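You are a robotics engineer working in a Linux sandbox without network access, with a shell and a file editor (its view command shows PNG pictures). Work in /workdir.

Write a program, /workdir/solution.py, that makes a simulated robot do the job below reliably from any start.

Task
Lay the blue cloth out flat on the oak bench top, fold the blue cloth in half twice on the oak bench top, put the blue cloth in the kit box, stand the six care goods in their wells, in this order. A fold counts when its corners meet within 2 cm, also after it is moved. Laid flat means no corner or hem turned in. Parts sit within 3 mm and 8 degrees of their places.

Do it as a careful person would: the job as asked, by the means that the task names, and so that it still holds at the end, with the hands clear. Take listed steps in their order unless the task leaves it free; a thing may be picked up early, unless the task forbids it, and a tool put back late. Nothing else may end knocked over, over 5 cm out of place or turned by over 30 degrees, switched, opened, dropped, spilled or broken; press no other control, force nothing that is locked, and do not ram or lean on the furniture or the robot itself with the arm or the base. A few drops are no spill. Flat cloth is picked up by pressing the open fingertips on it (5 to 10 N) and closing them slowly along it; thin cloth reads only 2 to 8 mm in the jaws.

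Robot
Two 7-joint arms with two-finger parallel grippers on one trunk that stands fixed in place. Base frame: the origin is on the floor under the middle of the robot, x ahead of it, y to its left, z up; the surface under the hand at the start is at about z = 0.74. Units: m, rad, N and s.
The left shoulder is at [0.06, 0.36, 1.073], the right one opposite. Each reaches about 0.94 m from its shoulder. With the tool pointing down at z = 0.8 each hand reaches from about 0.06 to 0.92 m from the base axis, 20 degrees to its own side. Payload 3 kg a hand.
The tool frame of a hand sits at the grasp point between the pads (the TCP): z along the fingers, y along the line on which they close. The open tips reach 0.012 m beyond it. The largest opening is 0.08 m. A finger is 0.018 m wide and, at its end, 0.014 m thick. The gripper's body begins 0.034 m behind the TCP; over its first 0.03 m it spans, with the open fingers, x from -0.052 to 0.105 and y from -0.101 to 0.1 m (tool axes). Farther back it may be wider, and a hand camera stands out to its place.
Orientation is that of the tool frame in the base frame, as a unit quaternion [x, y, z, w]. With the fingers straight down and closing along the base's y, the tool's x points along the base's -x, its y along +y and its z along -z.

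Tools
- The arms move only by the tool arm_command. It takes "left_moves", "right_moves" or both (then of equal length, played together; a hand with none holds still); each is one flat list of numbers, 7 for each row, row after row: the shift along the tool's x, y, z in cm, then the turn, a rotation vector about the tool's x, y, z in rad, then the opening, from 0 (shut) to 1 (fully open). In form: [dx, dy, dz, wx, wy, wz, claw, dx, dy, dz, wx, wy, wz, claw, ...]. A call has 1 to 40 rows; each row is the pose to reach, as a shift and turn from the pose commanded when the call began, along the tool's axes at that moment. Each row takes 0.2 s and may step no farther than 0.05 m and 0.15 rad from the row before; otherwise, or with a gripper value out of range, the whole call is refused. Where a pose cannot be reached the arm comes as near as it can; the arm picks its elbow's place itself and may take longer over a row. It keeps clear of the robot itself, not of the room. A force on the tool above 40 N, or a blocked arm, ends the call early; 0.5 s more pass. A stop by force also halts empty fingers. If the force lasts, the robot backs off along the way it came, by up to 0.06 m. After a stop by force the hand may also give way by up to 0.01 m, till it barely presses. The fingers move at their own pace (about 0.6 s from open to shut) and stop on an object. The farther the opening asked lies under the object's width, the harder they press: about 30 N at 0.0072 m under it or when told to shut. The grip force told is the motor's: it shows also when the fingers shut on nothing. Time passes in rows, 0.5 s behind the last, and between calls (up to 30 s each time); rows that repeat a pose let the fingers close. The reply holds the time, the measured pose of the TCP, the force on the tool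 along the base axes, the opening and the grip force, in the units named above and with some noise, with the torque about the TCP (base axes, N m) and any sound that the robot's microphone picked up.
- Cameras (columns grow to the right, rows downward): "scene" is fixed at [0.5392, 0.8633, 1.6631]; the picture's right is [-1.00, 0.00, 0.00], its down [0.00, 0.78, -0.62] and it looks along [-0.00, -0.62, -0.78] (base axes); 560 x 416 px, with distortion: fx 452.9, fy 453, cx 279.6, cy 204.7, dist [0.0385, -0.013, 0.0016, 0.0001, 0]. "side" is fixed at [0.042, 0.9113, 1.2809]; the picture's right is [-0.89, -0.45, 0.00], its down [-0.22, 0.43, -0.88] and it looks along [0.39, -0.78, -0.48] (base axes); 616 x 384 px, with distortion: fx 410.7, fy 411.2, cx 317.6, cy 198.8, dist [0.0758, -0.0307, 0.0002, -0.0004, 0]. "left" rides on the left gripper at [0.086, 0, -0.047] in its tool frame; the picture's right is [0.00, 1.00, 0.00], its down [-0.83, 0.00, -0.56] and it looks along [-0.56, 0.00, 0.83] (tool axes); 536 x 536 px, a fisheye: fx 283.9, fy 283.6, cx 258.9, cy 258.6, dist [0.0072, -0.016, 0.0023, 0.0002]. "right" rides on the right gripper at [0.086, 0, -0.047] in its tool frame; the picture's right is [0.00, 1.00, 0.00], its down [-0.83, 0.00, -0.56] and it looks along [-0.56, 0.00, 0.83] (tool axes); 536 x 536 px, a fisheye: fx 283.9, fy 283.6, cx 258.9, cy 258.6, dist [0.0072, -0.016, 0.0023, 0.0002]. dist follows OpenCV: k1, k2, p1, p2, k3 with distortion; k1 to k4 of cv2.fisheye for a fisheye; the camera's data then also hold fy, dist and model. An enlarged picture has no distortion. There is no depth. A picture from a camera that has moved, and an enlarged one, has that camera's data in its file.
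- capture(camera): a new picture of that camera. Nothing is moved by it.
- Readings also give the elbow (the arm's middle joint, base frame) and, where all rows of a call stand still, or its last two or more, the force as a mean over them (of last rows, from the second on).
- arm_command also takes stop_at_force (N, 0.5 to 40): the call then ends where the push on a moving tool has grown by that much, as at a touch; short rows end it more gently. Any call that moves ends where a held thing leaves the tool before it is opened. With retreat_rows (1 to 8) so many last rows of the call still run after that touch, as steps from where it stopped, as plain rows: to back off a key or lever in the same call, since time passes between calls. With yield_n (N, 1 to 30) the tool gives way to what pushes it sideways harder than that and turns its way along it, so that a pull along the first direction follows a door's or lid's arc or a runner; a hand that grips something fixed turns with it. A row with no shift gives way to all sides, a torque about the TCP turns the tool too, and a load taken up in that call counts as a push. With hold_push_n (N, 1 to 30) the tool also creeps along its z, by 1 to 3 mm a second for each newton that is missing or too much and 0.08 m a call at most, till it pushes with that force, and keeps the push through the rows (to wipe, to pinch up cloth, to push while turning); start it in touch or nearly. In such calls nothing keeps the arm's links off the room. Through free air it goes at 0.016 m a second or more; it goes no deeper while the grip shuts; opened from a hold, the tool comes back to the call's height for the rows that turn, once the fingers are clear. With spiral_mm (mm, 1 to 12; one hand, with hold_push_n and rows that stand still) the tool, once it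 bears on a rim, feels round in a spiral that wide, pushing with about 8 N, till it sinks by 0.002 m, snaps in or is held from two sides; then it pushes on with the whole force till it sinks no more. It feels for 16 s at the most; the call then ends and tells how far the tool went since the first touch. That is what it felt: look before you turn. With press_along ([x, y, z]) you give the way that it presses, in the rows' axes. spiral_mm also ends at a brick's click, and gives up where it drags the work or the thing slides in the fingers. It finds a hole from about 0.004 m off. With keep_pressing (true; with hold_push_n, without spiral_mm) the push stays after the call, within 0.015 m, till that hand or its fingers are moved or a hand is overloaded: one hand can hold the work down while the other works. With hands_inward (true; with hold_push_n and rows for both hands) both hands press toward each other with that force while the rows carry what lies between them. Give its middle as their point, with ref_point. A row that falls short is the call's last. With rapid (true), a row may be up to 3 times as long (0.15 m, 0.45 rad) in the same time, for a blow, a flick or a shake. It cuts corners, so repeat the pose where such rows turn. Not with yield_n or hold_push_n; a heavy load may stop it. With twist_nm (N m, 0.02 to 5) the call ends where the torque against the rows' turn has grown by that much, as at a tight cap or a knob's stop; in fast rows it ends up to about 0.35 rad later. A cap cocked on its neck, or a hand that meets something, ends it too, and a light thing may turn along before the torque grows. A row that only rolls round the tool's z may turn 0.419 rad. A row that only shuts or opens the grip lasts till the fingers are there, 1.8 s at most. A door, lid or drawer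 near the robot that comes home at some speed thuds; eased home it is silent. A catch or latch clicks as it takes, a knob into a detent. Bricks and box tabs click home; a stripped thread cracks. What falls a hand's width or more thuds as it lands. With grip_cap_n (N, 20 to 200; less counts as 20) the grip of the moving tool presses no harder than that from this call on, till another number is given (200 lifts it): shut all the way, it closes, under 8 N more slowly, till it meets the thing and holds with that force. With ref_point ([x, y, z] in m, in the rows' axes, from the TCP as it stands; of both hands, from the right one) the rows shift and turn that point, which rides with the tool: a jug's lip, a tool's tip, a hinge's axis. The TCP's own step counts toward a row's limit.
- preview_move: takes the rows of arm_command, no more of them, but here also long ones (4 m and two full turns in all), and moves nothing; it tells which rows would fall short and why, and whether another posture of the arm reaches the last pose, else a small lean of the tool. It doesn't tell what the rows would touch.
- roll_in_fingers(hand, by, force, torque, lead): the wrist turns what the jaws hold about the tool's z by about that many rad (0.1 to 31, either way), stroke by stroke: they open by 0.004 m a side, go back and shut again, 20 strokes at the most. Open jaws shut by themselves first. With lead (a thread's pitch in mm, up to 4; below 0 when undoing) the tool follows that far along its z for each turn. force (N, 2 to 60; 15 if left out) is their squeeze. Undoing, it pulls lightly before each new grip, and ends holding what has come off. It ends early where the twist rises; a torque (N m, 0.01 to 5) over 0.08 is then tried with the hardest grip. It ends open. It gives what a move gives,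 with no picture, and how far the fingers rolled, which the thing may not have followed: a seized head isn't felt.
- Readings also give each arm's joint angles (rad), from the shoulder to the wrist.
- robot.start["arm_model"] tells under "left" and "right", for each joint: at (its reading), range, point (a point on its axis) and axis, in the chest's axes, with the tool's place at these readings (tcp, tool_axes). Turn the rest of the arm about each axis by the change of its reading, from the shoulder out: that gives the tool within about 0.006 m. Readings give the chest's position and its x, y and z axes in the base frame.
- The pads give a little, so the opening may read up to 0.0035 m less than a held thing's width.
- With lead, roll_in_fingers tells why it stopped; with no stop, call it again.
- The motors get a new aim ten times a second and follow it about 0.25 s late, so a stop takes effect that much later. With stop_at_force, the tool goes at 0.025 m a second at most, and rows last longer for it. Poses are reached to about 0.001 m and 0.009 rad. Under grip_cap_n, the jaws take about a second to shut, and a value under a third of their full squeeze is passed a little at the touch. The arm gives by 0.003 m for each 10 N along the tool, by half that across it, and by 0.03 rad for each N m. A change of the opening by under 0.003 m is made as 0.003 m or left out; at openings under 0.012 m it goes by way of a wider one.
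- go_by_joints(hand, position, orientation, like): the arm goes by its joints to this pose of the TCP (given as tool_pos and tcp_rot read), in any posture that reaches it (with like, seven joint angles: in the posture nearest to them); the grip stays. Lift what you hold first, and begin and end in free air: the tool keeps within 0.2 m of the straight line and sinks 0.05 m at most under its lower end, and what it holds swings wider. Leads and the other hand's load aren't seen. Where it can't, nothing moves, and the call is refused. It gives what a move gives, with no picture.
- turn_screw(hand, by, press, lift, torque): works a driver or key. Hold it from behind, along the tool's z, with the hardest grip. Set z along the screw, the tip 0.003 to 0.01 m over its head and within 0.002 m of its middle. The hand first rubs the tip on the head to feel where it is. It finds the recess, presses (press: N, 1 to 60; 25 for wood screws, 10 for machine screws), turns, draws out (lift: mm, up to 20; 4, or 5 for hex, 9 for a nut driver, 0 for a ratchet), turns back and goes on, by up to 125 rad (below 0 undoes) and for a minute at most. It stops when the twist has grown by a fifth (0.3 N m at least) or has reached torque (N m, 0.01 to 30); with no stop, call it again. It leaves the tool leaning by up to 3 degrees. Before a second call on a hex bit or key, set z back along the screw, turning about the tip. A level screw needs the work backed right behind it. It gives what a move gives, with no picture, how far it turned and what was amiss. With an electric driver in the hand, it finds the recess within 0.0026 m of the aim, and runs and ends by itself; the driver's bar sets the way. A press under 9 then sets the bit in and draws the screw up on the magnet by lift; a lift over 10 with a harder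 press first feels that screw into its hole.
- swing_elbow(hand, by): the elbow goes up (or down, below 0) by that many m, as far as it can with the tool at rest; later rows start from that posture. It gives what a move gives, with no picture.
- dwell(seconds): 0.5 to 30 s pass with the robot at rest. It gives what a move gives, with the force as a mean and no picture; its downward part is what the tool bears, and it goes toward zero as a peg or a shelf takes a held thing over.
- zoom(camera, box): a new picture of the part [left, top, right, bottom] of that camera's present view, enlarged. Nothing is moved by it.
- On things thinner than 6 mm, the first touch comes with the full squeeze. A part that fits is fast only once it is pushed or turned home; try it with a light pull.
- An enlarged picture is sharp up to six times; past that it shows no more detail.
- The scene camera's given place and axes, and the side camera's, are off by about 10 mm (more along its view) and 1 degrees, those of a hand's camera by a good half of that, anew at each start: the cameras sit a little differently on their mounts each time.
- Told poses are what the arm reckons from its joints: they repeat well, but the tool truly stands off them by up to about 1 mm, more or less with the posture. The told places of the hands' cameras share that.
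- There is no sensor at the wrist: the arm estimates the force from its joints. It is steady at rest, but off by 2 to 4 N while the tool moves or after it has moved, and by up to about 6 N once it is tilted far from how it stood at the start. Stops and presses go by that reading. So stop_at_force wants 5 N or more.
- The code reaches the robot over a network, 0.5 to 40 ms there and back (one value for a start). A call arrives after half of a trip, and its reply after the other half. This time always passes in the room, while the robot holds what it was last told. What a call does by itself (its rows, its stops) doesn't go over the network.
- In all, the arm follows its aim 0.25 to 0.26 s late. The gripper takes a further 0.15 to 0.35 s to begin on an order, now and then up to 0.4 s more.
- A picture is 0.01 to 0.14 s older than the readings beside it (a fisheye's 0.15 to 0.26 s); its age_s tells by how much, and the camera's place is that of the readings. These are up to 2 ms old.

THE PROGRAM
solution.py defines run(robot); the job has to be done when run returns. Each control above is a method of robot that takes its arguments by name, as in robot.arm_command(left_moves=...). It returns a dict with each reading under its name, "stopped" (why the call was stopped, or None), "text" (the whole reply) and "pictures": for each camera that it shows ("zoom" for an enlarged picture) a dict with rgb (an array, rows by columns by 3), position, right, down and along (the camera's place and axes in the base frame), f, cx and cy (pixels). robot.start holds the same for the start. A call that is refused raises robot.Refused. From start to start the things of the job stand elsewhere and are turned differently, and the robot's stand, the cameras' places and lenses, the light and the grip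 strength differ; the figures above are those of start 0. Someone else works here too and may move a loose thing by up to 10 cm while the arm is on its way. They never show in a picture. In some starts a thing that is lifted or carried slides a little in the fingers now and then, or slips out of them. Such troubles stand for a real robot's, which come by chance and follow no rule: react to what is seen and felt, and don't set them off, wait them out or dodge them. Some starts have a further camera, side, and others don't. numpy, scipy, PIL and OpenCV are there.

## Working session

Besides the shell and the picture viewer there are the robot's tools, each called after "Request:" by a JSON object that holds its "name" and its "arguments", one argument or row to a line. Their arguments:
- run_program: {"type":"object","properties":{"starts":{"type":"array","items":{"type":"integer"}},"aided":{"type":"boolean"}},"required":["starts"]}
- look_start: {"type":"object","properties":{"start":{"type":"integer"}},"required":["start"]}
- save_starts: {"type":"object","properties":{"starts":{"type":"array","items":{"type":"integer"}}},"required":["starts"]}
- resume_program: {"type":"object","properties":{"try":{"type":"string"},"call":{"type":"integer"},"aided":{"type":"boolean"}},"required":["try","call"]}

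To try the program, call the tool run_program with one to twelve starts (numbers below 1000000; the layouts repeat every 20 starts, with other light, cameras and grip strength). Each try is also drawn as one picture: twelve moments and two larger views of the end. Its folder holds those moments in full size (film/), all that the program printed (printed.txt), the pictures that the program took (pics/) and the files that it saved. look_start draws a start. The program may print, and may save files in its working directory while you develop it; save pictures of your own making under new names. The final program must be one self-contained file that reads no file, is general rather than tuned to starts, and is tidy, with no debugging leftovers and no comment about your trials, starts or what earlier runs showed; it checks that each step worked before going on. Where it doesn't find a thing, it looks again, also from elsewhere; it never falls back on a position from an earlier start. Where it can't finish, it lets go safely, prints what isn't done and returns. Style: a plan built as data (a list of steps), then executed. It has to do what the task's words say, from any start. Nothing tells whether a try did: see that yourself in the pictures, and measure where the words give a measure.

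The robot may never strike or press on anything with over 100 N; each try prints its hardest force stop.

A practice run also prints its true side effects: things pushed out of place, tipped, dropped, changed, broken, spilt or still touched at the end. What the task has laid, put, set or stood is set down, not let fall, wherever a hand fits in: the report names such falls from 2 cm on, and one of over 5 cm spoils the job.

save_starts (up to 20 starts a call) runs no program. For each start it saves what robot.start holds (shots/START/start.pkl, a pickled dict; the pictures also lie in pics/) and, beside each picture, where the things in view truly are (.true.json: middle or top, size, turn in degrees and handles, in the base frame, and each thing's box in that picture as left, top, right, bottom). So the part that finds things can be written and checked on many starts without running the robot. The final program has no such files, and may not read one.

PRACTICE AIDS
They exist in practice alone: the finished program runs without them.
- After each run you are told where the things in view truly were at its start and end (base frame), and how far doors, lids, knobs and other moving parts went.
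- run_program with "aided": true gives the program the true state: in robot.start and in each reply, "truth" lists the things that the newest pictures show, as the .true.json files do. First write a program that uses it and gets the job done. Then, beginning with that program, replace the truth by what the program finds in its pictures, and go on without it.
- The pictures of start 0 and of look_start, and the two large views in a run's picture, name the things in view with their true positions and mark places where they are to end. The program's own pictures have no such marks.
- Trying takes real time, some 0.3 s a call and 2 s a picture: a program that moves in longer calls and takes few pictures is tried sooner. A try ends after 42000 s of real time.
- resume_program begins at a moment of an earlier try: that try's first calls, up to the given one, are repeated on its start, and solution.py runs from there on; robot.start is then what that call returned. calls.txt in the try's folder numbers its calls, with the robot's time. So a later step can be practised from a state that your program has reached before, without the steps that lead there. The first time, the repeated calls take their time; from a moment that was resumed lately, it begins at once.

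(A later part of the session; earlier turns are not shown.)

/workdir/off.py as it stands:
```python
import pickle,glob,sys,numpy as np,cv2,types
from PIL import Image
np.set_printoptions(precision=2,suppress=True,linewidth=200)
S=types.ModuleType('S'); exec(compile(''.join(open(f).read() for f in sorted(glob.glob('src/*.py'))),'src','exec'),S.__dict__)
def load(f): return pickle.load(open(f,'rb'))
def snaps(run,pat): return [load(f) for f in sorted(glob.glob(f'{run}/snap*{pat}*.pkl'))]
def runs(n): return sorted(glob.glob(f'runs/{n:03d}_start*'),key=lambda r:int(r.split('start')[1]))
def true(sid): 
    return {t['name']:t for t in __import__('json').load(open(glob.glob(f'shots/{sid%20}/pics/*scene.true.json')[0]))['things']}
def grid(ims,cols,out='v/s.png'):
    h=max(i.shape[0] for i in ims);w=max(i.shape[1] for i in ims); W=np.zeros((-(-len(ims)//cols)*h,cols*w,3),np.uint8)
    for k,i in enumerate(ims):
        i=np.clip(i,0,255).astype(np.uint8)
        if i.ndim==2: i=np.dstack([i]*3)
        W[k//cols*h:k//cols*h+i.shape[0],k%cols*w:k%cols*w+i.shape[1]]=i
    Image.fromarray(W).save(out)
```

```bash
cd /workdir; ls runs | tr '\n' ' '; echo; cat dev/fold.py; for f in e4 e5 e6 e7 e8 e9 e10 e11 e12; do echo "--- $f"; cat dev/$f.py; done
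```

```text
002_start0 003_start0 003_start1 003_start2 003_start3 004_start0 004_start1 004_start11 004_start2 004_start3 004_start4 004_start6 004_start7 004_start9 005_start0 005_start1 005_start2 005_start3 005_start4 005_start5 005_start6 005_start7 006_start0 006_start1 006_start11 006_start12 006_start15 006_start16 006_start17 006_start2 006_start3 006_start5 006_start7 006_start8 007_start12 007_start16 007_start2 007_start4 007_start6 007_start7 007_start8 007_start9 008_start0 008_start1 008_start11 008_start12 008_start13 008_start16 008_start2 008_start3 008_start4 008_start5 008_start7 008_start8 009_start8 010_start8 011_start0 011_start1 011_start10 011_start13 011_start14 011_start16 011_start2 011_start3 011_start4 011_start5 011_start6 011_start9 012_start2 013_start2 014_start2 015_start2 016_start2 017_start2 018_start2 019_start2 020_start2 021_start2 022_start2 023_start2 024_start2 025_start2 026_start2 027_start2 028_start2 029_start2 030_start2 031_start2 032_start13 033_start0 034_start13 035_start0 036_start0 037_start20 037_start21 037_start22 037_start23 037_start24 037_start25 037_start27 037_start28 037_start32 037_start33 037_start36 037_start37 038_start48 038_start49 038_start50 038_start51 038_start52 038_start53 038_start54 038_start55 038_start56 038_start57 038_start58 038_start59 039_start48 039_start49 039_start50 039_start51 039_start52 039_start53 039_start54 039_start55 039_start56 039_start57 039_start58 039_start59 040_start36 041_start54 042_start54 043_start54 044_start54 045_start54 046_start54 047_start54 048_start54 049_start0 050_start1 051_start60 051_start61 051_start62 051_start63 051_start64 051_start65 051_start66 051_start68 051_start69 051_start70 051_start72 051_start77 052_start65 053_start60 053_start61 053_start62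 053_start63 053_start64 053_start65 053_start66 053_start68 053_start69 053_start70 053_start72 053_start77 054_start62 055_start62 056_start62 057_start62 058_start62 059_start62 060_start60 060_start61 060_start62 060_start63 060_start64 060_start65 060_start66 060_start68 060_start69 060_start70 060_start72 060_start77 061_start80 061_start81 061_start82 061_start83 061_start84 061_start85 061_start86 061_start87 061_start88 061_start89 061_start90 061_start92 062_start54 063_start54 064_start54 065_start100 065_start101 065_start102 065_start103 065_start105 065_start108 065_start111 065_start112 065_start113 065_start116 065_start117 065_start119 066_start102 067_start102 068_start102 069_start102 070_start102 071_start102 072_start102 073_start102 074_start102 075_start102 076_start102 077_start120 077_start122 077_start124 077_start126 077_start127 077_start129 077_start130 077_start132 077_start134 077_start135 077_start136 077_start138 
def fold(self,centre,across,pair_end,facing,end,gap,force=7,sweep=.13,low=.105,wipe=True):
    arms=self.arms; turn=wrap(pair_end-heading(across)); width=norm(across); way=unit(facing)
    found=self.pinch_pair([(centre+SIDE[h]*across/2,heading(across),gap) for h in HANDS])
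    if not found: raise Trouble('no pair')
    poses=found[1]; log('FOLD',[np.array(p) for p in poses.values()],turn)
    self.pinch(poses,force=force)
    top=BENCH_Z+.165; start=end-way*(sweep+.12)
    arms.go(self.carry(poses,[(centre,top,0,width)]+[(centre+(start-centre)*k,top,turn*k,width) for k in(.33,.67,1)]),step=.025,rest=2)
    self.check_hold(HANDS)
    arms.look('left'); c=np.array(_TR['blue cloth']['own_corners']); log('hang',np.int32(np.c_[turned(c[:,:2]-start,-facing),c[:,2]-top]*1000).tolist())
    arms.go(self.carry(poses,[(start,BENCH_Z+.15,turn,width),(end-.12*way,BENCH_Z+low,turn,width),(end-.015*way,TOUCH_Z+.012,turn,width),(end,TOUCH_Z+.003,turn,width)]),step=.025)
    if wipe: self.slip_off(HANDS,way)
    else:
        arms.set_gap(HANDS,.02); arms.go({h:[within_reach(h,shifted(arms.pose(h),SIDE[h]*.03*unit(pair_end),.08))] for h in HANDS},step=.02)
    self.spine=(end,facing)
def midline(s):
    c=np.array([v.xy for v in s.corners]); m=(c+np.roll(c,-1,0))/2
    across=max((m[0]-m[2],m[1]-m[3]),key=lambda d:abs(d[1])); return c.mean(0),across*np.sign(across[1])*(1-.044/norm(across))
def drag(self,lift=.055,back=.012,ahead=.04,tip=.003):
    arms,room=self.arms,self.room; R='right'; xy,facing=self.spine; way=unit(facing); gap=back+ahead
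    pose=min((p for c,p in self.pinch_poses(R,xy+way*(ahead-back)/2,facing+np.pi/2,gap)),key=lambda p:abs(pitch_of(p))+.01*abs(p.yaw))
    pose=pose._replace(z=BENCH_Z+TIP+tip); self.come_down({R:pose})
    arms.go({R:[shifted(pose,(xy-xy_of(pose))*k)._replace(gap=gap*(1-k)) for k in np.linspace(0,1,7)]},rest=3); log('regrip',arms.gap(R)); arms.look(R)
    self.check_hold([R]); pose=arms.pose(R); into=unit(room.box_heading()); turn=wrap(room.box_heading()-facing)
    at=lambda d,z,k=1:Pose(*(room.bay+into*d),z,pose.yaw+turn*k,0,0,0.)
    z=BENCH_Z+TIP+lift
    arms.go({R:[shifted(pose,way*.03,.015),at(-.17,z),at(-.06,z)]},step=.02); arms.look(R); arms.call('capture',camera='scene')
    arms.go({R:[at(-.01,z),at(.04,BENCH_Z+TIP+.016),at(.052,BENCH_Z+TIP+.011)]},step=.02)
    arms.set_gap([R],.018); arms.go({R:[shifted(arms.pose(R),(0,0),.1)]},step=.02)
def strip_line(s,toward):
    c=np.array([v.xy for v in s.corners]); m=(c+np.roll(c,-1,0))/2
    across=min((m[0]-m[2],m[1]-m[3]),key=norm); return c.mean(0),across*np.sign(across@toward)
def fold_one(self,centre,across,facing,end,gap,force=7,sweep=.16,low=.095,stroke=0,roll=0):
    arms=self.arms; R='right'; way=unit(facing); turn=wrap(facing+np.pi/2-heading(across),0,np.pi)
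    pose=self.pinch_poses(R,centre,heading(across),gap)[0][1]; log('FOLD1',np.array(pose),turn)
    self.pinch({R:pose},force=force); top=BENCH_Z+.165; start=end-way*(sweep+.12)
    at=lambda xy,z,k=1:within_reach(R,Pose(*xy,z,pose.yaw+turn*k,0,0,0.))
    arms.go({R:[at(centre,top,0),at(start,top)]},step=.025,rest=2)
    arms.look(R); c=np.array(_TR['blue cloth']['own_corners']); log('hang',np.int32(np.c_[turned(c[:,:2]-start,-facing),c[:,2]-top]*1000).tolist())
    lean=lambda p,k:p._replace(lean_x=p.lean_x-way[0]*k,lean_y=p.lean_y-way[1]*k)
    if roll:
        h=BENCH_Z+.103*np.sin(roll)-.034*np.cos(roll)+.012
        arms.go({R:[at(start,BENCH_Z+.15),lean(at(end-.12*way,BENCH_Z+low),roll),lean(at(end-.02*way,h),roll),lean(at(end,h),roll)]},step=.025)
        arms.set_gap([R],.016); arms.go({R:[shifted(arms.pose(R),way*.02,.005),shifted(arms.pose(R),way*.05,.05)]},step=.015); self.spine=(end,facing); return
    arms.go({R:[at(start,BENCH_Z+.15),at(end-.12*way,BENCH_Z+low),at(end-.015*way,TOUCH_Z+.012),at(end,TOUCH_Z+.003)]},step=.025)
    arms.set_gap([R],.02)
    if stroke:
        arms.move({R:[shifted(arms.pose(R),way*stroke)]},step=.003,lead=7,hold_push_n=4)
    arms.go({R:[shifted(arms.pose(R),(0,0),.08)]},step=.02); self.spine=(end,facing)
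def drag2(self,s,deep=.022,gap=.034,force=6,lift=.055,last=.062):
    arms,room=self.arms,self.room; R='right'; into=unit(room.box_heading())
    c=np.array([v.xy for v in s.corners]); a,b=c[np.argsort(-c@into)[:2]]; way=unit(wrap(heading(a-b)+np.pi/2,heading(into),np.pi))
    edge=s.points[np.abs(cross(s.points-(a+b)/2,way))<.01]; edge=edge[np.argmax(edge@way)]; line=(a+b)/2+way*((edge-(a+b)/2)@way-deep)
    pose=self.pinch_poses(R,line+way*gap/2,heading(way)+np.pi/2,gap)[0][1]
    self.pinch({R:pose._replace(z=pose.z+.004)},{R:-way*gap/2},force); arms.look(R)
    pose=arms.pose(R); turn=wrap(heading(into)-heading(way))
    at=lambda d,z,k=1:Pose(*(room.bay+into*d),z,pose.yaw+turn*k,0,0,0.)
    z=BENCH_Z+TIP+lift
    arms.go({R:[shifted(pose,way*.03,.005),at(-.17,z),at(-.06,z),at(-.02,z),at(.045,BENCH_Z+TIP+.016),at(last,BENCH_Z+TIP+.011)]},step=.02)
    arms.set_gap([R],.024); arms.go({R:[shifted(arms.pose(R),(0,0),.1)]},step=.02)
def gather(self,poses,force=9,narrow=.028,up=.016):
    arms=self.arms; self.come_down(poses)
    arms.move({h:[p] for h,p in poses.items()},rest=5,hold_push_n=force)
    arms.move({h:[p._replace(z=arms.pose(h).z,gap=g) for g in np.linspace(p.gap,narrow,4)] for h,p in poses.items()},lead=2,rest=5,hold_push_n=force)
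    arms.move({h:[shifted(arms.pose(h),(0,0),up)] for h in poses},step=.006,rest=1)
    arms.set_gap(poses,0.); log('gathered',{h:arms.gap(h) for h in poses})
def fold_g(self,centre,across,facing,end,gap=.08,sweep=.16,low=.105,rel=.02,zend=.003,**g):
    arms=self.arms; R='right'; way=unit(facing); turn=wrap(facing+np.pi/2-heading(across),0,np.pi)
    pose=self.pinch_poses(R,centre,heading(across),gap)[0][1]; log('FOLD1',np.array(pose),turn)
    gather(self,{R:pose},**g); top=BENCH_Z+.17; start=end-way*(sweep+.13)
    at=lambda xy,z,k=1:within_reach(R,Pose(*xy,z,pose.yaw+turn*k,0,0,0.))
    arms.go({R:[at(centre,top,0),at(start,top)]},step=.025,rest=2)
    arms.look(R); c=np.array(_TR['blue cloth']['own_corners']); log('hang',arms.gap(R),np.int32(np.c_[turned(c[:,:2]-start,-facing),c[:,2]-top]*1000).tolist())
    arms.go({R:[at(start,BENCH_Z+.16),at(end-.13*way,BENCH_Z+low),at(end-.015*way,TOUCH_Z+.012),at(end,TOUCH_Z+zend)]},step=.025)
    arms.set_gap([R],rel)
    arms.go({R:[shifted(arms.pose(R),(0,0),.08)]},step=.02); self.spine=(end,facing)
--- e4
def run(robot):
    g=Rig(robot); B=thing(robot,'oak bench top')['top']; sid=start_id(robot)
    near=B[0]-.34; yL=B[1]+.59
    yR=max([B[1]-.08]+[t['centre'][1] for t in robot.start['truth'] if 'foot_top_z' in t and t['size'][0]<.05])+.03
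    lo=np.array([near+.003,yR]); hi=np.array([near+.55,yL-.003]); ym=min((yR+yL)/2,yR+.26)
    OP,IN,F=[(.04,.03,7),(.055,.035,7),(.04,.03,10),(.07,.04,7)][sid%4]; log('variant',OP,IN,F)
    def look(h,xy,yaw,tag,pre=[]):
        g.move(**{h:pre+[view_pose(xy,yaw)+(1,)]}); return cloth_outline(g.snap(h,tag),lo,hi)
    def take(h,d,yaw0,xy,tag,pre=[]):
        for k in range(3):
            out,area=look(h,xy,yaw0,tag,pre); t,th,w=tip_of(out,d); th=wrap(th,yaw0)
            log('tip',t,th,w,'area',area)
            o=pinch2(g,h,t+(IN+.005*k)*unit(th),th,min(.08,OP+.015*k),F)
            g.move(**{h:(g.pos(h)+[0,0,.03],)}); g.snap(h,'pinch')
            if g.st[h+'_opening']>.0008: return
            pre=[(g.pos(h)+[0,0,.05],None,.5)]
        raise RuntimeError('no pinch')
    def let_go(*hs):
        g.move(**{h:(None,None,.6) for h in hs})
    c=g.cloth(); cc=np.array(c['centre']); k=np.array(c['own_corners'][0]); k=k+(cc-k)*.1; yaw=wrap(ang(cc-k),-.5)
    g.move(left=[([k[0],k[1],.85],down(yaw),1),([k[0],k[1],.756],down(yaw),1)]); g.move(left=(None,None,0))
    xs=min(near+.48,.82)
    g.move(left=[(g.pos('left')+[0,0,.1],),([xs,ym,1.10],down(0,.3)),([near+.06,ym,.79],down(0))],step=.04)
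    let_go('left')
    take('left',unit(0),-np.pi,[near+.26,ym],'tail1',[(g.pos('left')+[0,0,.12],),([near+.15,ym,1.0],down(-1.6))])
    T1=np.array([near+.09,yR+.11]); d=unit(.87); th=.87-np.pi
    g.move(left=[(g.pos('left')+[0,0,.1],),(P3(T1-.07*d,1.15),down(th)),(P3(T1-.07*d,1.13),),(P3(T1+.03*d,1.08),),(P3(T1+.36*d,.775),)],step=.04)
    take('right',-d,.87,T1+.03*d,'tail2',[([.45,-.1,1.1],)])
    a,b=g.pos('left'),g.pos('right'); W=min(np.linalg.norm((a-b)[:2])+.005,.36); log('W',W)
    yc=yR+.10+W/2
    def both(x,z,yaw,p=0): return ([x,yc+W/2,z],down(-yaw)),([x,yc-W/2,z],Rot.from_rotvec(-p*P3(unit(.6+np.pi/2),0))*down(yaw))
    w=[(([*a[:2],.9],),([*b[:2],.9],)),both(near+.2,1.0,1.57,.3),both(near+.24,.97,1.57,.4),both(near+.04,.775,1.3)]
    g.move(left=[x[0] for x in w],right=[x[1] for x in w],step=.04)
    let_go('left')
    take('left',unit(0),-np.pi,[near+.16,yc+.04],'tri',[(g.pos('left')+[0,0,.12],)])
    a,b=g.pos('left'),g.pos('right'); log('W',np.linalg.norm((a-b)[:2])); W=.24; yc=yR+.10+W/2
    w=[(([*a[:2],.9],),([*b[:2],.9],)),both(near+.2,1.06,1.57,.3),both(near+.33,1.03,1.3,.6),both(near+.05,.765,.785)]
    g.move(left=[x[0] for x in w],right=[x[1] for x in w],step=.04)
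    g.snap('side','laid')
    let_go('left','right')
    g.move(left=[(g.pos('left')+[0,0,.1],),view_pose([near+.18,yc],0)],right=[(g.pos('right')+[0,0,.1],),([.45,-.2,1.05],down(0))])
    g.snap('left','flat')
--- e5
def run(robot):
    a=Arms(robot); B=np.array(thing(robot,'oak bench top')['top'][:2]); C=np.array(thing(robot,'blue cloth')['centre'][:2])
    def both(tag):
        TAG[0]=tag; a.look('left'); a.look('right')
    try:
        for k,(yaw,h) in enumerate([(0,.40),(np.pi/2,.30),(np.pi,.40)]):
            a.travel({hd:view_pose([.56,.26*SIDE[hd]],-SIDE[hd]*yaw,h) for hd in HANDS},rest=1); both(f'cal{k}')
        W=B+[-.09,-.323]
        a.travel({'left':view_pose(C,-np.pi,.32),'right':view_pose(W,np.pi,.22)},rest=1); both('near0')
        a.travel({'left':view_pose(C+[0,.12],-np.pi/2,.25,0),'right':view_pose(W+[0,-.03],np.pi/2,.22)},rest=1); both('near1')
        a.travel({'left':view_pose(C,0,.32),'right':view_pose(W,0,.22)},rest=1); both('near2')
        TAG[0]='zoom'; a.call('zoom',camera='right',box=[100,40,420,360]); a.call('zoom',camera='left',box=[130,50,390,310])
        a.travel({'left':parked('left'),'right':view_pose([max(B[0]-.2,.38),B[1]-.35],0,.33)},rest=1); TAG[0]='goods0'; a.look('right')
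        a.travel({'right':view_pose([max(B[0]-.2,.38),B[1]-.05],0,.33)},rest=1); TAG[0]='goods1'; a.look('right')
        a.travel({'right':Pose(.40,-.36,.9)})
        for p in [Pose(.33,-.36,.79),Pose(.30,-.36,.79),Pose(.27,-.36,.79),Pose(.27,-.36,.79,0,-.4),Pose(.85,-.36,.76),Pose(.87,-.36,.76),Pose(.42,.2,1.05),Pose(.42,.12,1.05)]:
            log(p,wrist_span('right',p)); a.call('preview_move',right_moves=a.rows('right',[p]))
    except Trouble as e: log('TROUBLE',e)
--- e6
def run(robot):
    a=Arms(robot); room=Room(a); G=Goods(a,room)
    try:
        TAG[0]='survey'; room.survey()
        log('edges',room.edges,'bay',room.bay,'work',room.work,'byst',len(room.bystanders),room.bystanders.min(0,initial=9),room.bystanders.max(0,initial=-9),a.mount)
        for g in GOODS:
            log(g.name,room.goods.get(g))
        for g in GOODS:
            if room.goods[g][1]>room.work[1]-.26:
                TAG[0]='aside'; G.pick(g); G.set_aside(g)
    except Trouble as e: log('TROUBLE',e)
    for g in GOODS:
        for k in range(2):
            try:
                TAG[0]=g.name.split()[0]
                log('missing',room.overview([x for x in GOODS if not room.is_seated(x)]))
                G.pick(g)
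                if G.seat(g): break
            except Trouble as e:
                log('TROUBLE',e); a.look('right'); a.set_gap(['right'],.05); a.move({'right':[a.pose('right')._replace(z=CLEAR_Z)]})
    TAG[0]='end'; room.overview([])
    for g in GOODS: t=_TR[g.name]; log('END',g.name,t['centre'],t.get('tilt'),room.wells[g])
--- e7
CHEAT=[lambda a,b:0]
def cheat(a,b):
    c=np.array(_TR['blue cloth']['own_corners'])[:,:2]
    i,j=[int(np.argmin(norm(c-v.xy))) for v in(a,b)]; d=[norm(c[k]-v.xy) for k,v in((i,a),(j,b))]
    q=[np.exp(-(x/.03)**2) for x in d]
    return 3*q[0]*q[1]*((i-j)%2==1)
def report(tag,s):
    c=np.array(_TR['blue cloth']['own_corners'])
    log('SHAPE',tag,'area',round(s.area/CLOTH_SIDE**2,3),'sides',norm(np.array(s.sides)),'missing',round(s.missing,4),'open',_TR['blue cloth']['lies_open'],'top',_TR['blue cloth']['top_z'],'d01,12,23,30,02,13',np.array([norm(c[i]-c[j]) for i,j in((0,1),(1,2),(2,3),(3,0),(0,2),(1,3))]))
def let_go(a):
    hs=[h for h in HANDS if a.asked_gap[h]==0]
    if hs:
        if any(a.gap(h)>.0007 for h in hs): a.move({h:[within_reach(h,a.pose(h)._replace(z=min(a.pose(h).z,.80)))] for h in hs})
        a.set_gap(hs,.05)
def clear_square(a,room):
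    G=Goods(a,room); TAG[0]='aside'
    for k in range(2):
      for g in GOODS:
        try:
            if g not in room.goods: room.overview([g])
            if room.goods[g][1]>room.work[1]-.26: G.pick(g); G.set_aside(g)
        except Trouble as e: log('TROUBLE',e); a.move({'right':[a.pose('right')._replace(z=CLEAR_Z)]})
def run(robot):
    sid=start_id(robot); a=Arms(robot); room=Room(a)
    TAG[0]='survey'; room.survey(); log('edges',room.edges,'bay',room.bay,'work',room.work)
    clear_square(a,room)
    if sid%3: CHEAT[0]=cheat
    C=Cloth(a,room); flat=False
    for k in range(6):
        try:
            TAG[0]=f'see{k}'; s=C.see(); report(k,s); TAG[0]=f'op{k}'
            if C.is_flat(s): flat=True; break
            if k==5: break
            poses=C.best_pair(s)
            if poses: log('R2',[np.array(p) for p in poses.values()]); C.stretch_and_lay(s,poses)
            else: log('TOW'); C.tow(s)
        except Trouble as e: log('TROUBLE',e); let_go(a)
    if not flat: return
    try:
        TAG[0]='f1'; C.fold_across(s,[.044,.06][sid%2]); TAG[0]='see_f1'; s=C.see(); report('f1',s)
        TAG[0]='f2'; C.fold_along(s,[.06,.08][sid//2%2]); TAG[0]='see_f2'; s=C.see(); report('f2',s)
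        TAG[0]='box'; C.stow(s); TAG[0]='see_box'; a.travel({'left':parked('left'),'right':view_pose(room.bay,0,.3,.4)}); a.look('right'); report('box',s)
    except Trouble as e: log('TROUBLE',e); let_go(a)
--- e8
def run(robot):
    a=Arms(robot); Y='yellow wax stick'; R='right'; TAG[0]='stuck'
    a.asked_gap[R]=0.0
    def where(tag):
        a.look(R); t=_TR[Y]; p=a.pose(R); log('WHERE',tag,np.array(t['centre'])-p[:3],t['tilt'],t['yaw'],a.force(R)); return t
    def touch():
        a.go({R:[a.pose(R)._replace(z=.79)]},step=.02,rest=1); a.move({R:[a.pose(R)._replace(z=.779)]},step=.0025,rest=1,stop_at_force=6)
    def free(tag):
        a.move({R:[a.pose(R)._replace(z=.797)]},step=.01); a.move({R:[a.pose(R)._replace(z=.795)]},step=.01,rest=1); t=where(tag)
        if t['centre'][2]<.772: log('FREED',tag); return True
        touch()
    where('begin'); touch(); a.set_gap([R],.036)
    if free('open'): return
    p=a.pose(R); c=np.array(_TR[Y]['centre'][:2])
    a.move({R:[a.pose(R)]},rest=10,hold_push_n=30)
    if free('press30'): return
    for ax,nm in((unit(p.yaw),'x'),(unit(p.yaw+np.pi/2),'y')):
        p=a.pose(R)
        a.move({R:[shifted(p,ax*.006),shifted(p,-ax*.006),p]},step=.002,lead=6,hold_push_n=25)
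        if free('rub'+nm): return
    for ax,nm in((unit(p.yaw),'x'),(unit(p.yaw+np.pi/2),'y')):
        p=a.pose(R)
        ws=[shifted(p,-ax*.041*k)._replace(lean_x=ax[0]*k,lean_y=ax[1]*k) for k in(.06,.12,.06,0,-.06,-.12,-.06,0)]
        a.move({R:ws},lead=6,hold_push_n=25)
        if free('rock'+nm): return
--- e9
def report(tag,s):
    c=np.array(_TR['blue cloth']['own_corners'])
    log('SHAPE',tag,'area',round(s.area/CLOTH_SIDE**2,3),'frame',np.int32(norm(np.array(s.sides))*1000),'miss',int(s.missing*1000),*((np.int32(s.spans(1)*1000),np.int32(s.spans(2)[:2]*1000)) if s.shows_four_corners() else ()),'| open',_TR['blue cloth']['lies_open'],'top',_TR['blue cloth']['top_z'],np.int32([1000*norm(c[i]-c[j]) for i,j in((0,1),(1,2),(2,3),(3,0),(0,2),(1,3))]))
def let_go(a):
    hs=[h for h in HANDS if a.asked_gap[h]==0]
    if hs:
        if any(a.gap(h)>.0007 for h in hs): a.move({h:[within_reach(h,a.pose(h)._replace(z=min(a.pose(h).z,.80)))] for h in hs})
        a.set_gap(hs,.05)
    a.part_hands()
def clear_square(a,room):
    G=Goods(a,room); TAG[0]='aside'
    for k in range(2):
      for g in GOODS:
        try:
            if g not in room.goods: room.overview([g])
            if room.goods[g][1]>room.work[1]-.26: G.pick(g); G.set_aside(g)
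        except Trouble as e:
            log('TROUBLE',e); a.move({'right':[a.pose('right')._replace(z=CLEAR_Z)]})
            if G.holds(g): return False
    return True
def sticky(robot,sid):
    a=Arms(robot); Y='yellow wax stick'; R='right'; rng=np.random.default_rng(sid); TAG[0]='st'
    def where():
        r=_call(a,'capture',camera=R); t=[t for t in r['truth'] if t['name']==Y]
        return (np.array(t[0]['centre']),t[0]['tilt']) if t else (None,None)
    c=np.array(thing(robot,Y)['centre']); others=np.array([[*t['centre'][:2],.02,.81] for t in robot.start['truth'] if 'foot_top_z' in t and t['name']!=Y and t.get('size',[1])[0]<.06])
    my=middle_yaw(R,c[:2]); yaws=[y for y in my+np.arange(-2,2,.1) if clearance(Pose(*c[:2],.774,y,0,0,.036),others,(9,-9))>.004]
    y0=min(yaws,key=lambda y:abs(y-my+.6)); a.travel({'left':parked('left'),R:Pose(*c[:2],.84,y0,0,0,.036)}); c,_=where()
    for n in range(90):
        h=(.041,.034,.0555)[n%3]; yaw=rng.choice([y for y in yaws if abs(y-y0)<.25])
        p=Pose(*(c[:2]+rng.normal(0,.0012,2)),BENCH_Z+h,yaw,0,0,.036)
        a.go({R:[p._replace(z=a.pose(R).z),p]},step=.02); a.set_gap([R],0.0); o=a.gap(R); p=p._replace(gap=0.0)
        a.move({R:[shifted(p,(0,0),.008),shifted(p,(0,0),.003)]}); a.move({R:[shifted(p,(0,0),-.002)]},step=.0025,rest=1,stop_at_force=6)
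        a.set_gap([R],.036); a.go({R:[shifted(a.pose(R),(0,0),.012)]}); c,tilt=where(); stuck=c[2]>.773
        log('CYCLE',h,o,'STUCK' if stuck else 'free',tilt,np.round(turned(c[:2]-xy_of(a.pose(R)),-yaw)*1000,1))
        if tilt>20: return
        for amp,push in((.06,12),(.12,12),(.12,20),(.18,25),(.25,25)):
            if not stuck: break
            a.move({R:[shifted(a.pose(R),(0,0),-.014)]},step=.0025,rest=1,stop_at_force=6)
            p=a.pose(R); ax=unit(p.yaw+np.pi/2)
            a.move({R:[shifted(p,-ax*h*k)._replace(lean_x=ax[0]*k,lean_y=ax[1]*k) for k in amp*np.array([.5,1,.5,0,-.5,-1,-.5,0])]},lead=4,hold_push_n=push)
            for k in range(2): a.move({R:[shifted(p,(0,0),.012)]},step=.01)
            c,tilt=where(); stuck=c[2]>.773; log('ROCK',amp,push,stuck,tilt)
        if stuck or tilt>20: return
def run(robot):
    sid=start_id(robot)
    if sid in(6,9,10,14): return sticky(robot,sid)
    a=Arms(robot); room=Room(a)
    TAG[0]='survey'; room.survey(); log('edges',room.edges,'bay',room.bay,'work',room.work)
    if not clear_square(a,room): return
    C=Cloth(a,room); flat=False; pulls=0
    for k in range(10):
        try:
            TAG[0]=f'see{k}'; s=C.see(); report(k,s); TAG[0]=f'op{k}'
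            if C.is_flat(s): flat=True; break
            if k==9: break
            if s.shows_four_corners() and pulls<3:
                pulls+=1; log('PULL'); C.pull_diagonal(s,*[(.03,.006),(.04,.04)][sid%2]); continue
            poses=C.best_pair(s); pulls=0
            if poses: log('R2',[np.array(p) for p in poses.values()]); C.stretch_and_lay(s,poses)
            else: log('TOW'); C.tow(s)
        except Trouble as e: log('TROUBLE',e); let_go(a)
    if not flat and s.area<.85*CLOTH_SIDE**2: return
    try:
        TAG[0]='f1'; C.fold_across(s); TAG[0]='see_f1'; s=C.see(); report('f1',s)
        TAG[0]='f2'; C.fold_along(s,[.06,.044][sid//2%2]); TAG[0]='see_f2'; s=C.see(); report('f2',s)
        TAG[0]='box'; C.stow(s); TAG[0]='see_box'; a.travel({'left':parked('left'),'right':view_pose(room.bay,0,.3,.4)}); a.look('right'); report('box',s)
    except Trouble as e: log('TROUBLE',e); let_go(a)
--- e10
def run(robot):
    V=variant(); a,room,C=rebuild(robot,'011_start2'); work=room.work; hd=np.radians(30)
    TAG[0]='pre'; s=C.see(); report('f1',s); centre,across=strip_line(s,unit(hd)); TAG[0]='f2'
    fold_g(C,centre+V.get('off',0)*across/norm(across),across,-np.pi/2,np.array([room.bay[0],work[1]-.06]),**V.get('f',{}))
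    log('CALL',_N[0]); TAG[0]='see_f2'; s=C.see(); report('f2',s)
    if s.area>.31*CLOTH_SIDE**2: return
    TAG[0]='box'; drag2(C,s,**V.get("d",{})); TAG[0]='see_box'; a.travel({'right':view_pose(room.bay,0,.3,.4)}); a.look('right'); report('box')
--- e11
def run(robot):
    V=variant(); a,room,C=rebuild(robot,'011_start2'); R='right'; hd=np.radians(30)
    TAG[0]='pre'; s=C.see(); centre,across=strip_line(s,unit(hd)); TAG[0]='p'
    def hems(tag):
        a.look(R); c=np.array(_TR['blue cloth']['own_corners']); u=turned(c[:,:2]-centre,-heading(across))*1000
        log(tag,'gap',a.gap(R),'inner',np.round(u[[0,1],1]),'delta',np.round(np.abs(u[[0,1],1])-np.abs(u[[3,2],1])-[.4,6.3]),'lat',np.round(u[[0,1,3,2],0]),'z',np.int32((c[[0,1,3,2],2]-a.pose(R).z)*1000),'F',a.force(R)[2])
    pose=C.pinch_poses(R,centre+V['off']*across/norm(across),heading(across),V.get('g0',.072))[0][1]
    if unit(pose.yaw)@across>0: pose=pose._replace(yaw=wrap(pose.yaw+np.pi,middle_yaw(R,centre)))
    C.come_down({R:pose}); a.move({R:[pose]},rest=5,hold_push_n=9)
    for g1 in V['gaps']:
        p=pose._replace(z=a.pose(R).z); g0=a.asked_gap[R]
        a.move({R:[p._replace(gap=g0+(g1-g0)*k) for k in np.linspace(0,1,4)]},lead=2,rest=5,hold_push_n=9); hems(g1)
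    if V.get('up'):
        a.move({R:[shifted(a.pose(R),(0,0),V['up'])]},step=.006,rest=1); hems('up'); a.set_gap([R],0.); hems('shut')
    for z in(.80,.84,.905):
        a.move({R:[a.pose(R)._replace(z=z)]},step=.02,rest=2); hems(z)
--- e12
def run(robot):
    V=variant(); a,room,C=rebuild(robot,V['base'])
    TAG[0]='see'; s=C.see(); report('pre',s)
    c=np.array(_TR['blue cloth']['own_corners']); mid=c[:,:2].mean(0); k=3
    frame=s.centre+np.array([i*s.sides[0]+j*s.sides[1] for i in(-.5,.5) for j in(-.5,.5)]); tip=frame[np.argmin(norm(frame-c[k,:2]))]
    out=unit(heading(tip-s.centre)); h='right' if tip[1]<room.work[1] else 'left'
    def show(tag):
        TAG[0]='see_'+tag; a.go({h:[shifted(a.pose(h),(0,0),.03)]})
        a.go({h:[within_reach(h,view_pose(tip-out*.02,a.pose(h).yaw,.13,.3))]},rest=1); a.look(h)
        q=np.array(_TR['blue cloth']['own_corners'])[k]; log(tag,'tip out/side/z',np.round(1000*np.r_[turned(q[:2]-tip,-heading(out)),q[2]-BENCH_Z]),_TR['blue cloth']['lies_open'])
    for op in V['ops']:
        if op[0]=='iron':
            _,inset,g,F=op; pose=C.pinch_poses(h,tip-out*inset,heading(out)+np.pi/2,0.)[0][1]; C.come_down({h:pose})
            a.move({h:[shifted(pose,out*g/2*t)._replace(gap=g*t) for t in np.linspace(0,1,9)]},lead=3,rest=3,hold_push_n=F); show('iron')
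        if op[0]=='drag':
            _,inset,d,F=op; pose=C.pinch_poses(h,tip-out*inset,heading(out),0.)[0][1]; C.come_down({h:pose})
            a.move({h:[shifted(pose,-out*d*t) for t in np.linspace(0,1,9)]},lead=4,rest=1,hold_push_n=F); show('drag')
        if op[0]=='stamp':
            _,i0,i1,F=op; pose=C.pinch_poses(h,tip-out*i0,heading(out)+np.pi/2,0.)[0][1]; C.come_down({h:pose})
            end=shifted(pose,out*(i0-i1),-.002); a.go({h:[shifted(pose,(0,0),-.002),end]},step=.008)
            a.move({h:[end]},rest=5,hold_push_n=F); show('stamp')
        if op[0]=='lay':
            _,kw=op; vs=sorted(s.corners,key=lambda v:v.xy[0]); vs=sorted(vs[:2] if kw.pop('near',1) else vs[2:],key=lambda v:-v.xy[1])
            lay2(C,s,C.pinch_pair([C.spot_at(v) for v in vs],(0,-.4,.4))[1],**kw)
            TAG[0]='see'; s=C.see(); report('lay',s)
            c=np.array(_TR['blue cloth']['own_corners']); log('z',c[:,2])
            frame=s.centre+np.array([i*s.sides[0]+j*s.sides[1] for i in(-.5,.5) for j in(-.5,.5)]); tip=frame[np.argmin(norm(frame-c[k,:2]))]
            out=unit(heading(tip-s.centre)); h='right' if tip[1]<room.work[1] else 'left'
    TAG[0]='see'; s=C.see(); report('post',s)
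def lay2(self,shape,poses,shake=0,flip=0):
        arms, work = self.arms, self.room.work
        across = xy_of(poses["left"]) - xy_of(poses["right"])
        turn = wrap(np.pi / 2 - heading(across))
        forward = np.sign(cross(across, shape.middle - xy_of(poses["right"])))*(-1 if flip else 1)
        give = {h: PINCH_GAP / 2 * abs(cross(unit(p.yaw), across)) / norm(across) for h, p in poses.items()}
        self.pinch(poses, {h: -SIDE[h] * give[h] * across / norm(across) * (norm(across) > 0.2) for h in HANDS})
        left, right = (xy_of(arms.pose(h)) for h in HANDS)
        middle, width = (left + right) / 2, norm(left - right)
        end = work + [forward * (CLOTH_SIDE / 2 - 0.03), 0]
        start, top = end - [forward * 0.33, -0.02], BENCH_Z + 0.31
        arms.go(self.carry(poses, [(middle + (start - middle) * k ** 2, 0.84 + (top - 0.84) * k ** 0.5, turn * k, width) for k in np.linspace(0.1, 1, 5)]))
        arms.move(self.carry(poses, [(start, top, turn, 0.35)]), step=0.005, stop_at_force=6)
        width = norm(xy_of(arms.pose("left")) - xy_of(arms.pose("right")))
        TAG[0]='hang'; arms.look('right')
        if shake:
            arms.move(self.carry(poses,[(start+[forward*shake*k,0],top+.02,turn,width-.01) for k in (0,1,0,1,0,1,0,1,0)]),step=.149,rest=6,rapid=True); arms.look('right')
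        arms.go(self.carry(poses, [(start + (end - start) * k, BENCH_Z + z, turn, width)
                                   for k, z in ((0,.29),(0.35, 0.235), (0.92, 0.035), (1, 0.03 if flip else .018))]), step=0.035)
        if flip:
            arms.set_gap(HANDS,.04); arms.go({h:[shifted(arms.pose(h),(forward*.03,0),.08)] for h in HANDS})
        else: self.press_and_slide({h: np.array([forward * 0.015, SIDE[h] * give[h]]) for h in HANDS}, PINCH_GAP)
```

```bash
cd /workdir; for r in 040 041 042 043 044 045 046 047 048 062 063 064; do d=$(ls -d runs/${r}_*); echo "== $d"; grep -E "VARIANT|SHAPE|hang|RES" $d/log.txt | cut -c1-220 | head -8; done; cat t59.py; cat t60.py
```

```text
== runs/040_start36
VARIANT iron=12
SHAPE f1 area 0.474 frame [145 290] miss 12 | open 0.47 top 0.763 [283   4 285   5 283 285] [[1, 141], [-1, -142], [0, -142], [1, 143]]
SHAPE f1 area 0.472 frame [143 290] miss 13 | open 0.47 top 0.76 [284   4 285   4 284 285] [[-1, 142], [1, -142], [2, -142], [-2, 143]]
#33 snap3 right hang ([[0.597, 0.305, 0.758], [0.612, 0.301, 0.778], [0.61, 0.274, 0.777], [0.603, 0.319, 0.772]], 0.09, 0.92)
RES hang [[1, -2], [20, -15], [6, -9]] gap 45 top 0.92
RES laid [[-1, -2], [22, -8], [11, 0]] gap 23 top 0.784
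SHAPE f2 area 0.248 frame [141 155] miss 18 | open 0.24 top 0.78 [23  3 13 14 23 11] [[-5, 14], [3, -8], [0, -9], [3, 3]]
RES f2 [[-1, -3], [22, -8], [11, 0]] gap 23 top 0.78
== runs/041_start54
VARIANT roll=0.7
SHAPE f1 area 0.501 frame [145 290] miss 5 | open 0.49 top 0.754 [285   7 286   4 285 286] [[-1, 142], [-3, -143], [2, -143], [0, 143]]
#11 snap2 right hang ([[0.671, 0.298, 0.766], [0.668, 0.293, 0.764], [0.678, 0.266, 0.775], [0.662, 0.315, 0.767]], 0.07, 0.912)
RES hang [[-11, 10], [-2, 3], [-3, -6]] gap 51 top 0.912
RES laid [[-12, 9], [0, 4], [2, -1]] gap 17 top 0.789
SHAPE f2 area 0.257 frame [146 149] miss 7 | open 0.25 top 0.76 [ 5 15 19  8 13  7] [[1, 3], [-4, 2], [6, -10], [-4, 5]]
RES f2 [[-12, 10], [1, 5], [3, 0]] gap 18 top 0.76
== runs/042_start54
VARIANT off=0.03
SHAPE f1 area 0.501 frame [145 290] miss 5 | open 0.49 top 0.754 [285   7 286   4 285 286] [[-1, 142], [-3, -143], [2, -143], [0, 143]]
#11 snap2 right hang ([[0.65, 0.289, 0.78], [0.651, 0.286, 0.78], [0.656, 0.269, 0.788], [0.646, 0.306, 0.784]], 0.08, 0.924)
RES hang [[-8, 5], [0, -1], [-4, -5]] gap 38 top 0.924
RES laid [[-12, 11], [-1, 2], [-2, 1]] gap 16 top 0.775
SHAPE f2 area 0.26 frame [147 148] miss 9 | open 0.26 top 0.76 [ 3 17 16  6 14  7] [[-2, 2], [-4, 4], [7, -9], [-3, 2]]
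RES f2 [[-13, 11], [-2, 2], [-2, 1]] gap 17 top 0.76
== runs/043_start54
VARIANT deep=0.026
SHAPE f1 area 0.501 frame [145 290] miss 5 | open 0.49 top 0.754 [285   7 286   4 285 286] [[-1, 142], [-3, -143], [2, -143], [0, 143]]
RES mid [[-4, -70], [-3, -71], [-147, -23], [-286, -64]] [1, 5, 79, 1]
RES laid [[-1, -70], [0, -71], [-25, -22], [-171, -99]] [1, 4, 34, 1]
SHAPE f2 area 0.314 frame [169 212] miss 63 | open 0.32 top 0.778 [171 181  35   4  34 173] [[0, 42], [31, -127], [-33, 42], [1, 44]]
RES f2 [[-2, -1], [-2, -35], [-171, 30]] gap 181 top 0.778
== runs/044_start54
VARIANT deep=0.066,gap=0.058
SHAPE f1 area 0.501 frame [145 289] miss 5 | open 0.49 top 0.754 [285   7 286   4 285 286] [[-1, 142], [-3, -143], [2, -143], [0, 143]]
RES mid [[-7, -71], [-8, -73], [-182, -55], [-175, -51]] [1, 5, 55, 44]
RES laid [[-6, -71], [-7, -73], [-87, -55], [-83, -52]] [1, 5, 12, 6]
SHAPE f2 area 0.224 frame [131 146] miss 6 | open 0.23 top 0.778 [69 14 69  5 71 68] [[4, 34], [-9, -34], [-3, -34], [7, 34]]
RES f2 [[1, -3], [-68, -10], [-67, -16]] gap 69 top 0.778
== runs/045_start54
VARIANT deep=0.05,gap=0.058,lean=0.05
SHAPE f1 area 0.501 frame [145 290] miss 5 | open 0.49 top 0.754 [285   7 286   4 285 286] [[-1, 142], [-3, -143], [2, -143], [0, 143]]
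RES mid [[-2, -68], [-4, -71], [-199, -47], [-202, -40]] [1, 5, 67, 43]
RES laid [[-1, -69], [-2, -72], [-66, -58], [-79, -46]] [1, 5, 27, 23]
SHAPE f2 area 0.248 frame [146 151] miss 11 | open 0.25 top 0.778 [17 15 10  3 11 15] [[0, 0], [-2, -7], [1, 7], [2, -1]]
RES f2 [[1, -2], [8, -1], [-6, -4]] gap 14 top 0.778
== runs/046_start54
VARIANT deep=0.042,gap=0.05,lean=0.03,off=0.04
SHAPE f1 area 0.501 frame [145 290] miss 5 | open 0.49 top 0.754 [285   7 286   4 285 286] [[-1, 142], [-3, -143], [2, -143], [0, 143]]
RES mid [[-8, -33], [-7, -34], [-160, -22], [-154, -34]] [1, 5, 99, 76]
RES laid [[-1, -31], [0, -33], [-20, -19], [-31, -36]] [1, 5, 58, 32]
SHAPE f2 area 0.249 frame [144 167] miss 28 | open 0.26 top 0.77 [ 7 30 30  2 32  7] [[1, -9], [3, -6], [-7, 22], [3, -7]]
RES f2 [[-2, -2], [29, -10], [1, 0]] gap 32 top 0.77
== runs/047_start54
VARIANT deep=0.042,gap=0.05,lean=0.03,narrow=0.018,up=0.008
SHAPE f1 area 0.501 frame [145 290] miss 5 | open 0.49 top 0.754 [285   7 286   4 285 286] [[-1, 142], [-3, -143], [2, -143], [0, 143]]
RES mid [[-7, -70], [-6, -71], [-195, -50], [-289, -54]] [1, 5, 67, 10]
RES laid [[0, -72], [3, -71], [-65, -62], [-177, -90]] [1, 5, 24, 1]
SHAPE f2 area 0.313 frame [162 213] miss 67 | open 0.33 top 0.778 [180 185   8   4  11 184] [[-3, 43], [16, -136], [-8, 48], [-4, 47]]
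RES f2 [[-4, 1], [1, -4], [-183, 20]] gap 185 top 0.778
== runs/048_start54
VARIANT reps=2
SHAPE f1 area 0.501 frame [145 290] miss 5 | open 0.49 top 0.754 [285   7 286   4 285 286] [[-1, 142], [-3, -143], [2, -143], [0, 143]]
SHAPE f2 area 0.258 frame [147 148] miss 9 | open 0.26 top 0.759 [ 2 16 18  7 13  6] [[-1, 2], [-3, 4], [8, -8], [-4, 4]]
RES f2 [[-12, 11], [-2, 2], [0, -1]] gap 16 top 0.759
SHAPE f2 area 0.256 frame [145 146] miss 3 | open 0.26 top 0.759 [ 3  7 11 11  7 13] [[-2, -2], [-2, -5], [1, -2], [3, 8]]
RES after [[-3, 3], [-3, 0], [-13, 5]] gap 13 top 0.759
SHAPE f2 area 0.254 frame [146 147] miss 6 | open 0.27 top 0.756 [ 6  5 12 10  7  8] [[5, 1], [-1, -1], [0, -6], [-3, 5]]
RES after [[-5, 1], [1, 6], [6, -2]] gap 11 top 0.756
== runs/062_start54
VARIANT two=1
SHAPE 0 area 0.501 frame [145 290] miss 5 | open 0.49 top 0.754 [285   7 286   4 285 286] [[-1, 142], [-3, -143], [2, -143], [0, 143]]
RES gath [[76, -109, 6], [73, -111, 1], [70, 114, 1], [71, 114, 4]]
#10 snap3 scene hang ([[0.586, 0.302, 0.771], [0.586, 0.297, 0.772], [0.592, 0.277, 0.777], [0.583, 0.32, 0.778]], 0.07, 0.92)
RES hang (np.int64(2), np.int64(1), np.int64(0), np.int64(3)) [[-5, 6], [1, 0], [-6, -3]] z [37 32 31 38] gap 43 top 0.92
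RES laid (np.int64(2), np.int64(1), np.int64(0), np.int64(3)) [[-4, 5], [-1, 4], [0, 3]] z [2 2 2 7] gap 6 top 0.771
SHAPE 1 area 0.26 frame [147 148] miss 5 | open 0.24 top 0.751 [4 6 7 5 2 6] [[1, 0], [-3, 2], [2, -2], [0, 1]]
SHAPE f2 area 0.26 frame [147 148] miss 5 | open 0.24 top 0.751 [4 6 7 5 2 6] [[1, 0], [-3, 2], [2, -2], [0, 1]]
== runs/063_start54
VARIANT two=1,half=.053,pitch=.35,gap=.07
SHAPE 0 area 0.501 frame [145 290] miss 5 | open 0.49 top 0.754 [285   7 286   4 285 286] [[-1, 142], [-3, -143], [2, -143], [0, 143]]
RES gath [[75, -111, 7], [73, -112, 1], [69, 114, 1], [68, 116, 5]]
#10 snap3 scene hang ([[0.588, 0.294, 0.772], [0.586, 0.292, 0.772], [0.592, 0.276, 0.779], [0.583, 0.314, 0.774]], 0.06, 0.92)
RES hang (np.int64(2), np.int64(1), np.int64(0), np.int64(3)) [[-7, 6], [0, 2], [-2, -3]] z [39 32 32 34] gap 39 top 0.92
RES laid (np.int64(2), np.int64(1), np.int64(0), np.int64(3)) [[-9, 6], [-1, 1], [3, -2]] z [1 1 2 7] gap 14 top 0.773
SHAPE 1 area 0.261 frame [148 149] miss 6 | open 0.26 top 0.754 [ 2 11 14  6 10  6] [[0, 2], [-2, 2], [5, -7], [-3, 4]]
SHAPE f2 area 0.261 frame [148 149] miss 6 | open 0.26 top 0.754 [ 2 11 14  6 10  6] [[0, 2], [-2, 2], [5, -7], [-3, 4]]
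== runs/064_start54
SHAPE 0 area 0.501 frame [145 290] miss 5 | open 0.49 top 0.754 [285   7 286   4 285 286] [[-1, 142], [-3, -143], [2, -143], [0, 143]]
SHAPE f2 area 0.263 frame [148 148] miss 5 | open 0.27 top 0.754 [ 1  8 12  6  9  7] [[-3, 1], [-2, 1], [6, -2], [-3, 1]]
SHAPE box area 0.271 frame [150 151] miss 5 | open 0.27 top 0.759 [ 1  4 12  7  5  8] [[0, 1], [1, 0], [4, -3], [-4, 4]]
from off import *
import re
I=lambda v:np.int32(np.round(np.array(v)*1000)).tolist()
for run in sorted(sum((glob.glob('runs/'+r+'_start*') for r in sys.argv[1:]),[])):
    L=open(run+'/log.txt').read().split('\n'); last=None; f1=None; hold=''; way=None; sn=None; rub=''
    for k,l in enumerate(L):
        m=re.search(r'snap(\d+).*\(\[\[(.*?)\]\], ',l)
        if l.startswith('#') and m: last=np.array(eval('[['+m.group(2)+']]')); sn=m.group(1)
        if l.startswith('EASIEST'):
            v=list(map(float,re.findall(r'-?\d+\.\d*',l))); way=np.array(v[2:4]); end=np.array(v[:2])
        if l.startswith('GATHER'): hold=l[7:20]
        if l.startswith('SHAPE f1'): f1=last; w1=way; s1=sn
        if l.startswith('SHAPE f2') and f1 is not None:
            u1=-w1; a1=S.turned(u1,-np.pi/2); o=np.argsort(-f1[:,:2]@a1); (Lb,Ub),(Lt,Ut)=[sorted(e,key=lambda i:f1[i,2]) for e in(o[:2],o[2:])]
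            g=lambda c,i,j,al,u:I([(c[i,:2]-c[j,:2])@al,(c[i,:2]-c[j,:2])@u]); u=S.turned(way,np.pi/2)
            print(run[5:],s1,sn,'f1 b',g(f1,Ub,Lb,a1,u1),'t',g(f1,Ut,Lt,-a1,u1),'| f2 (from end) Ub,Lb,Lt,Ut',[I([(end-last[i,:2])@way,(last[i,:2]-end)@u]) for i in(Ub,Lb,Lt,Ut)],'z',I(last[[Ub,Lb,Lt,Ut],2]-.74),'gap',int(1000*S.norm(last[:,None,:2]-last[:,:2]).max()),hold); f1=None
from off import *
# t60.py cols px halfsize(m) run/start:n,n : enhanced plan views round the cloth
cols=int(sys.argv[1]); N=int(sys.argv[2]); h=float(sys.argv[3]); ims=[]
for a in sys.argv[4:]:
    r,_,ns=a.partition(':'); run=f'runs/{r.replace("/","_start")}'
    for n in ns.split(','):
        d=load(glob.glob(run+f'/snap{int(n):03d}*.pkl')[0]); v=S.View(d['pic'],d['mount']); v.colour=np.float32(d['pic']['rgb'])
        C=np.array(d['cloth']['own_corners']); c=np.array(d['cloth']['centre'][:2]); g=2*h/N
        p=v.plan(c-h,c+h,.743,g)[:N,:N]; m=np.median(p[N//2-30:N//2+30,N//2-30:N//2+30].reshape(-1,3),0); p=np.ascontiguousarray(np.clip((p-m)*2.5+[90,130,190],0,255).astype(np.uint8)[::-1,::-1])
        for i in np.argsort(C[:,2]):
            q=N-1-(C[i,:2]-c+h)/g; cv2.circle(p,(int(q[1]),int(q[0])),2,(255,0,0),-1); cv2.putText(p,f'{(C[i,2]-.74)*1000:.0f}',(int(q[1])+3,int(q[0])),0,.35,(255,255,255),1)
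        cv2.putText(p,f'{r}:{n}',(4,14),0,.5,(0,0,0),1); ims.append(p)
grid(ims,cols)
```

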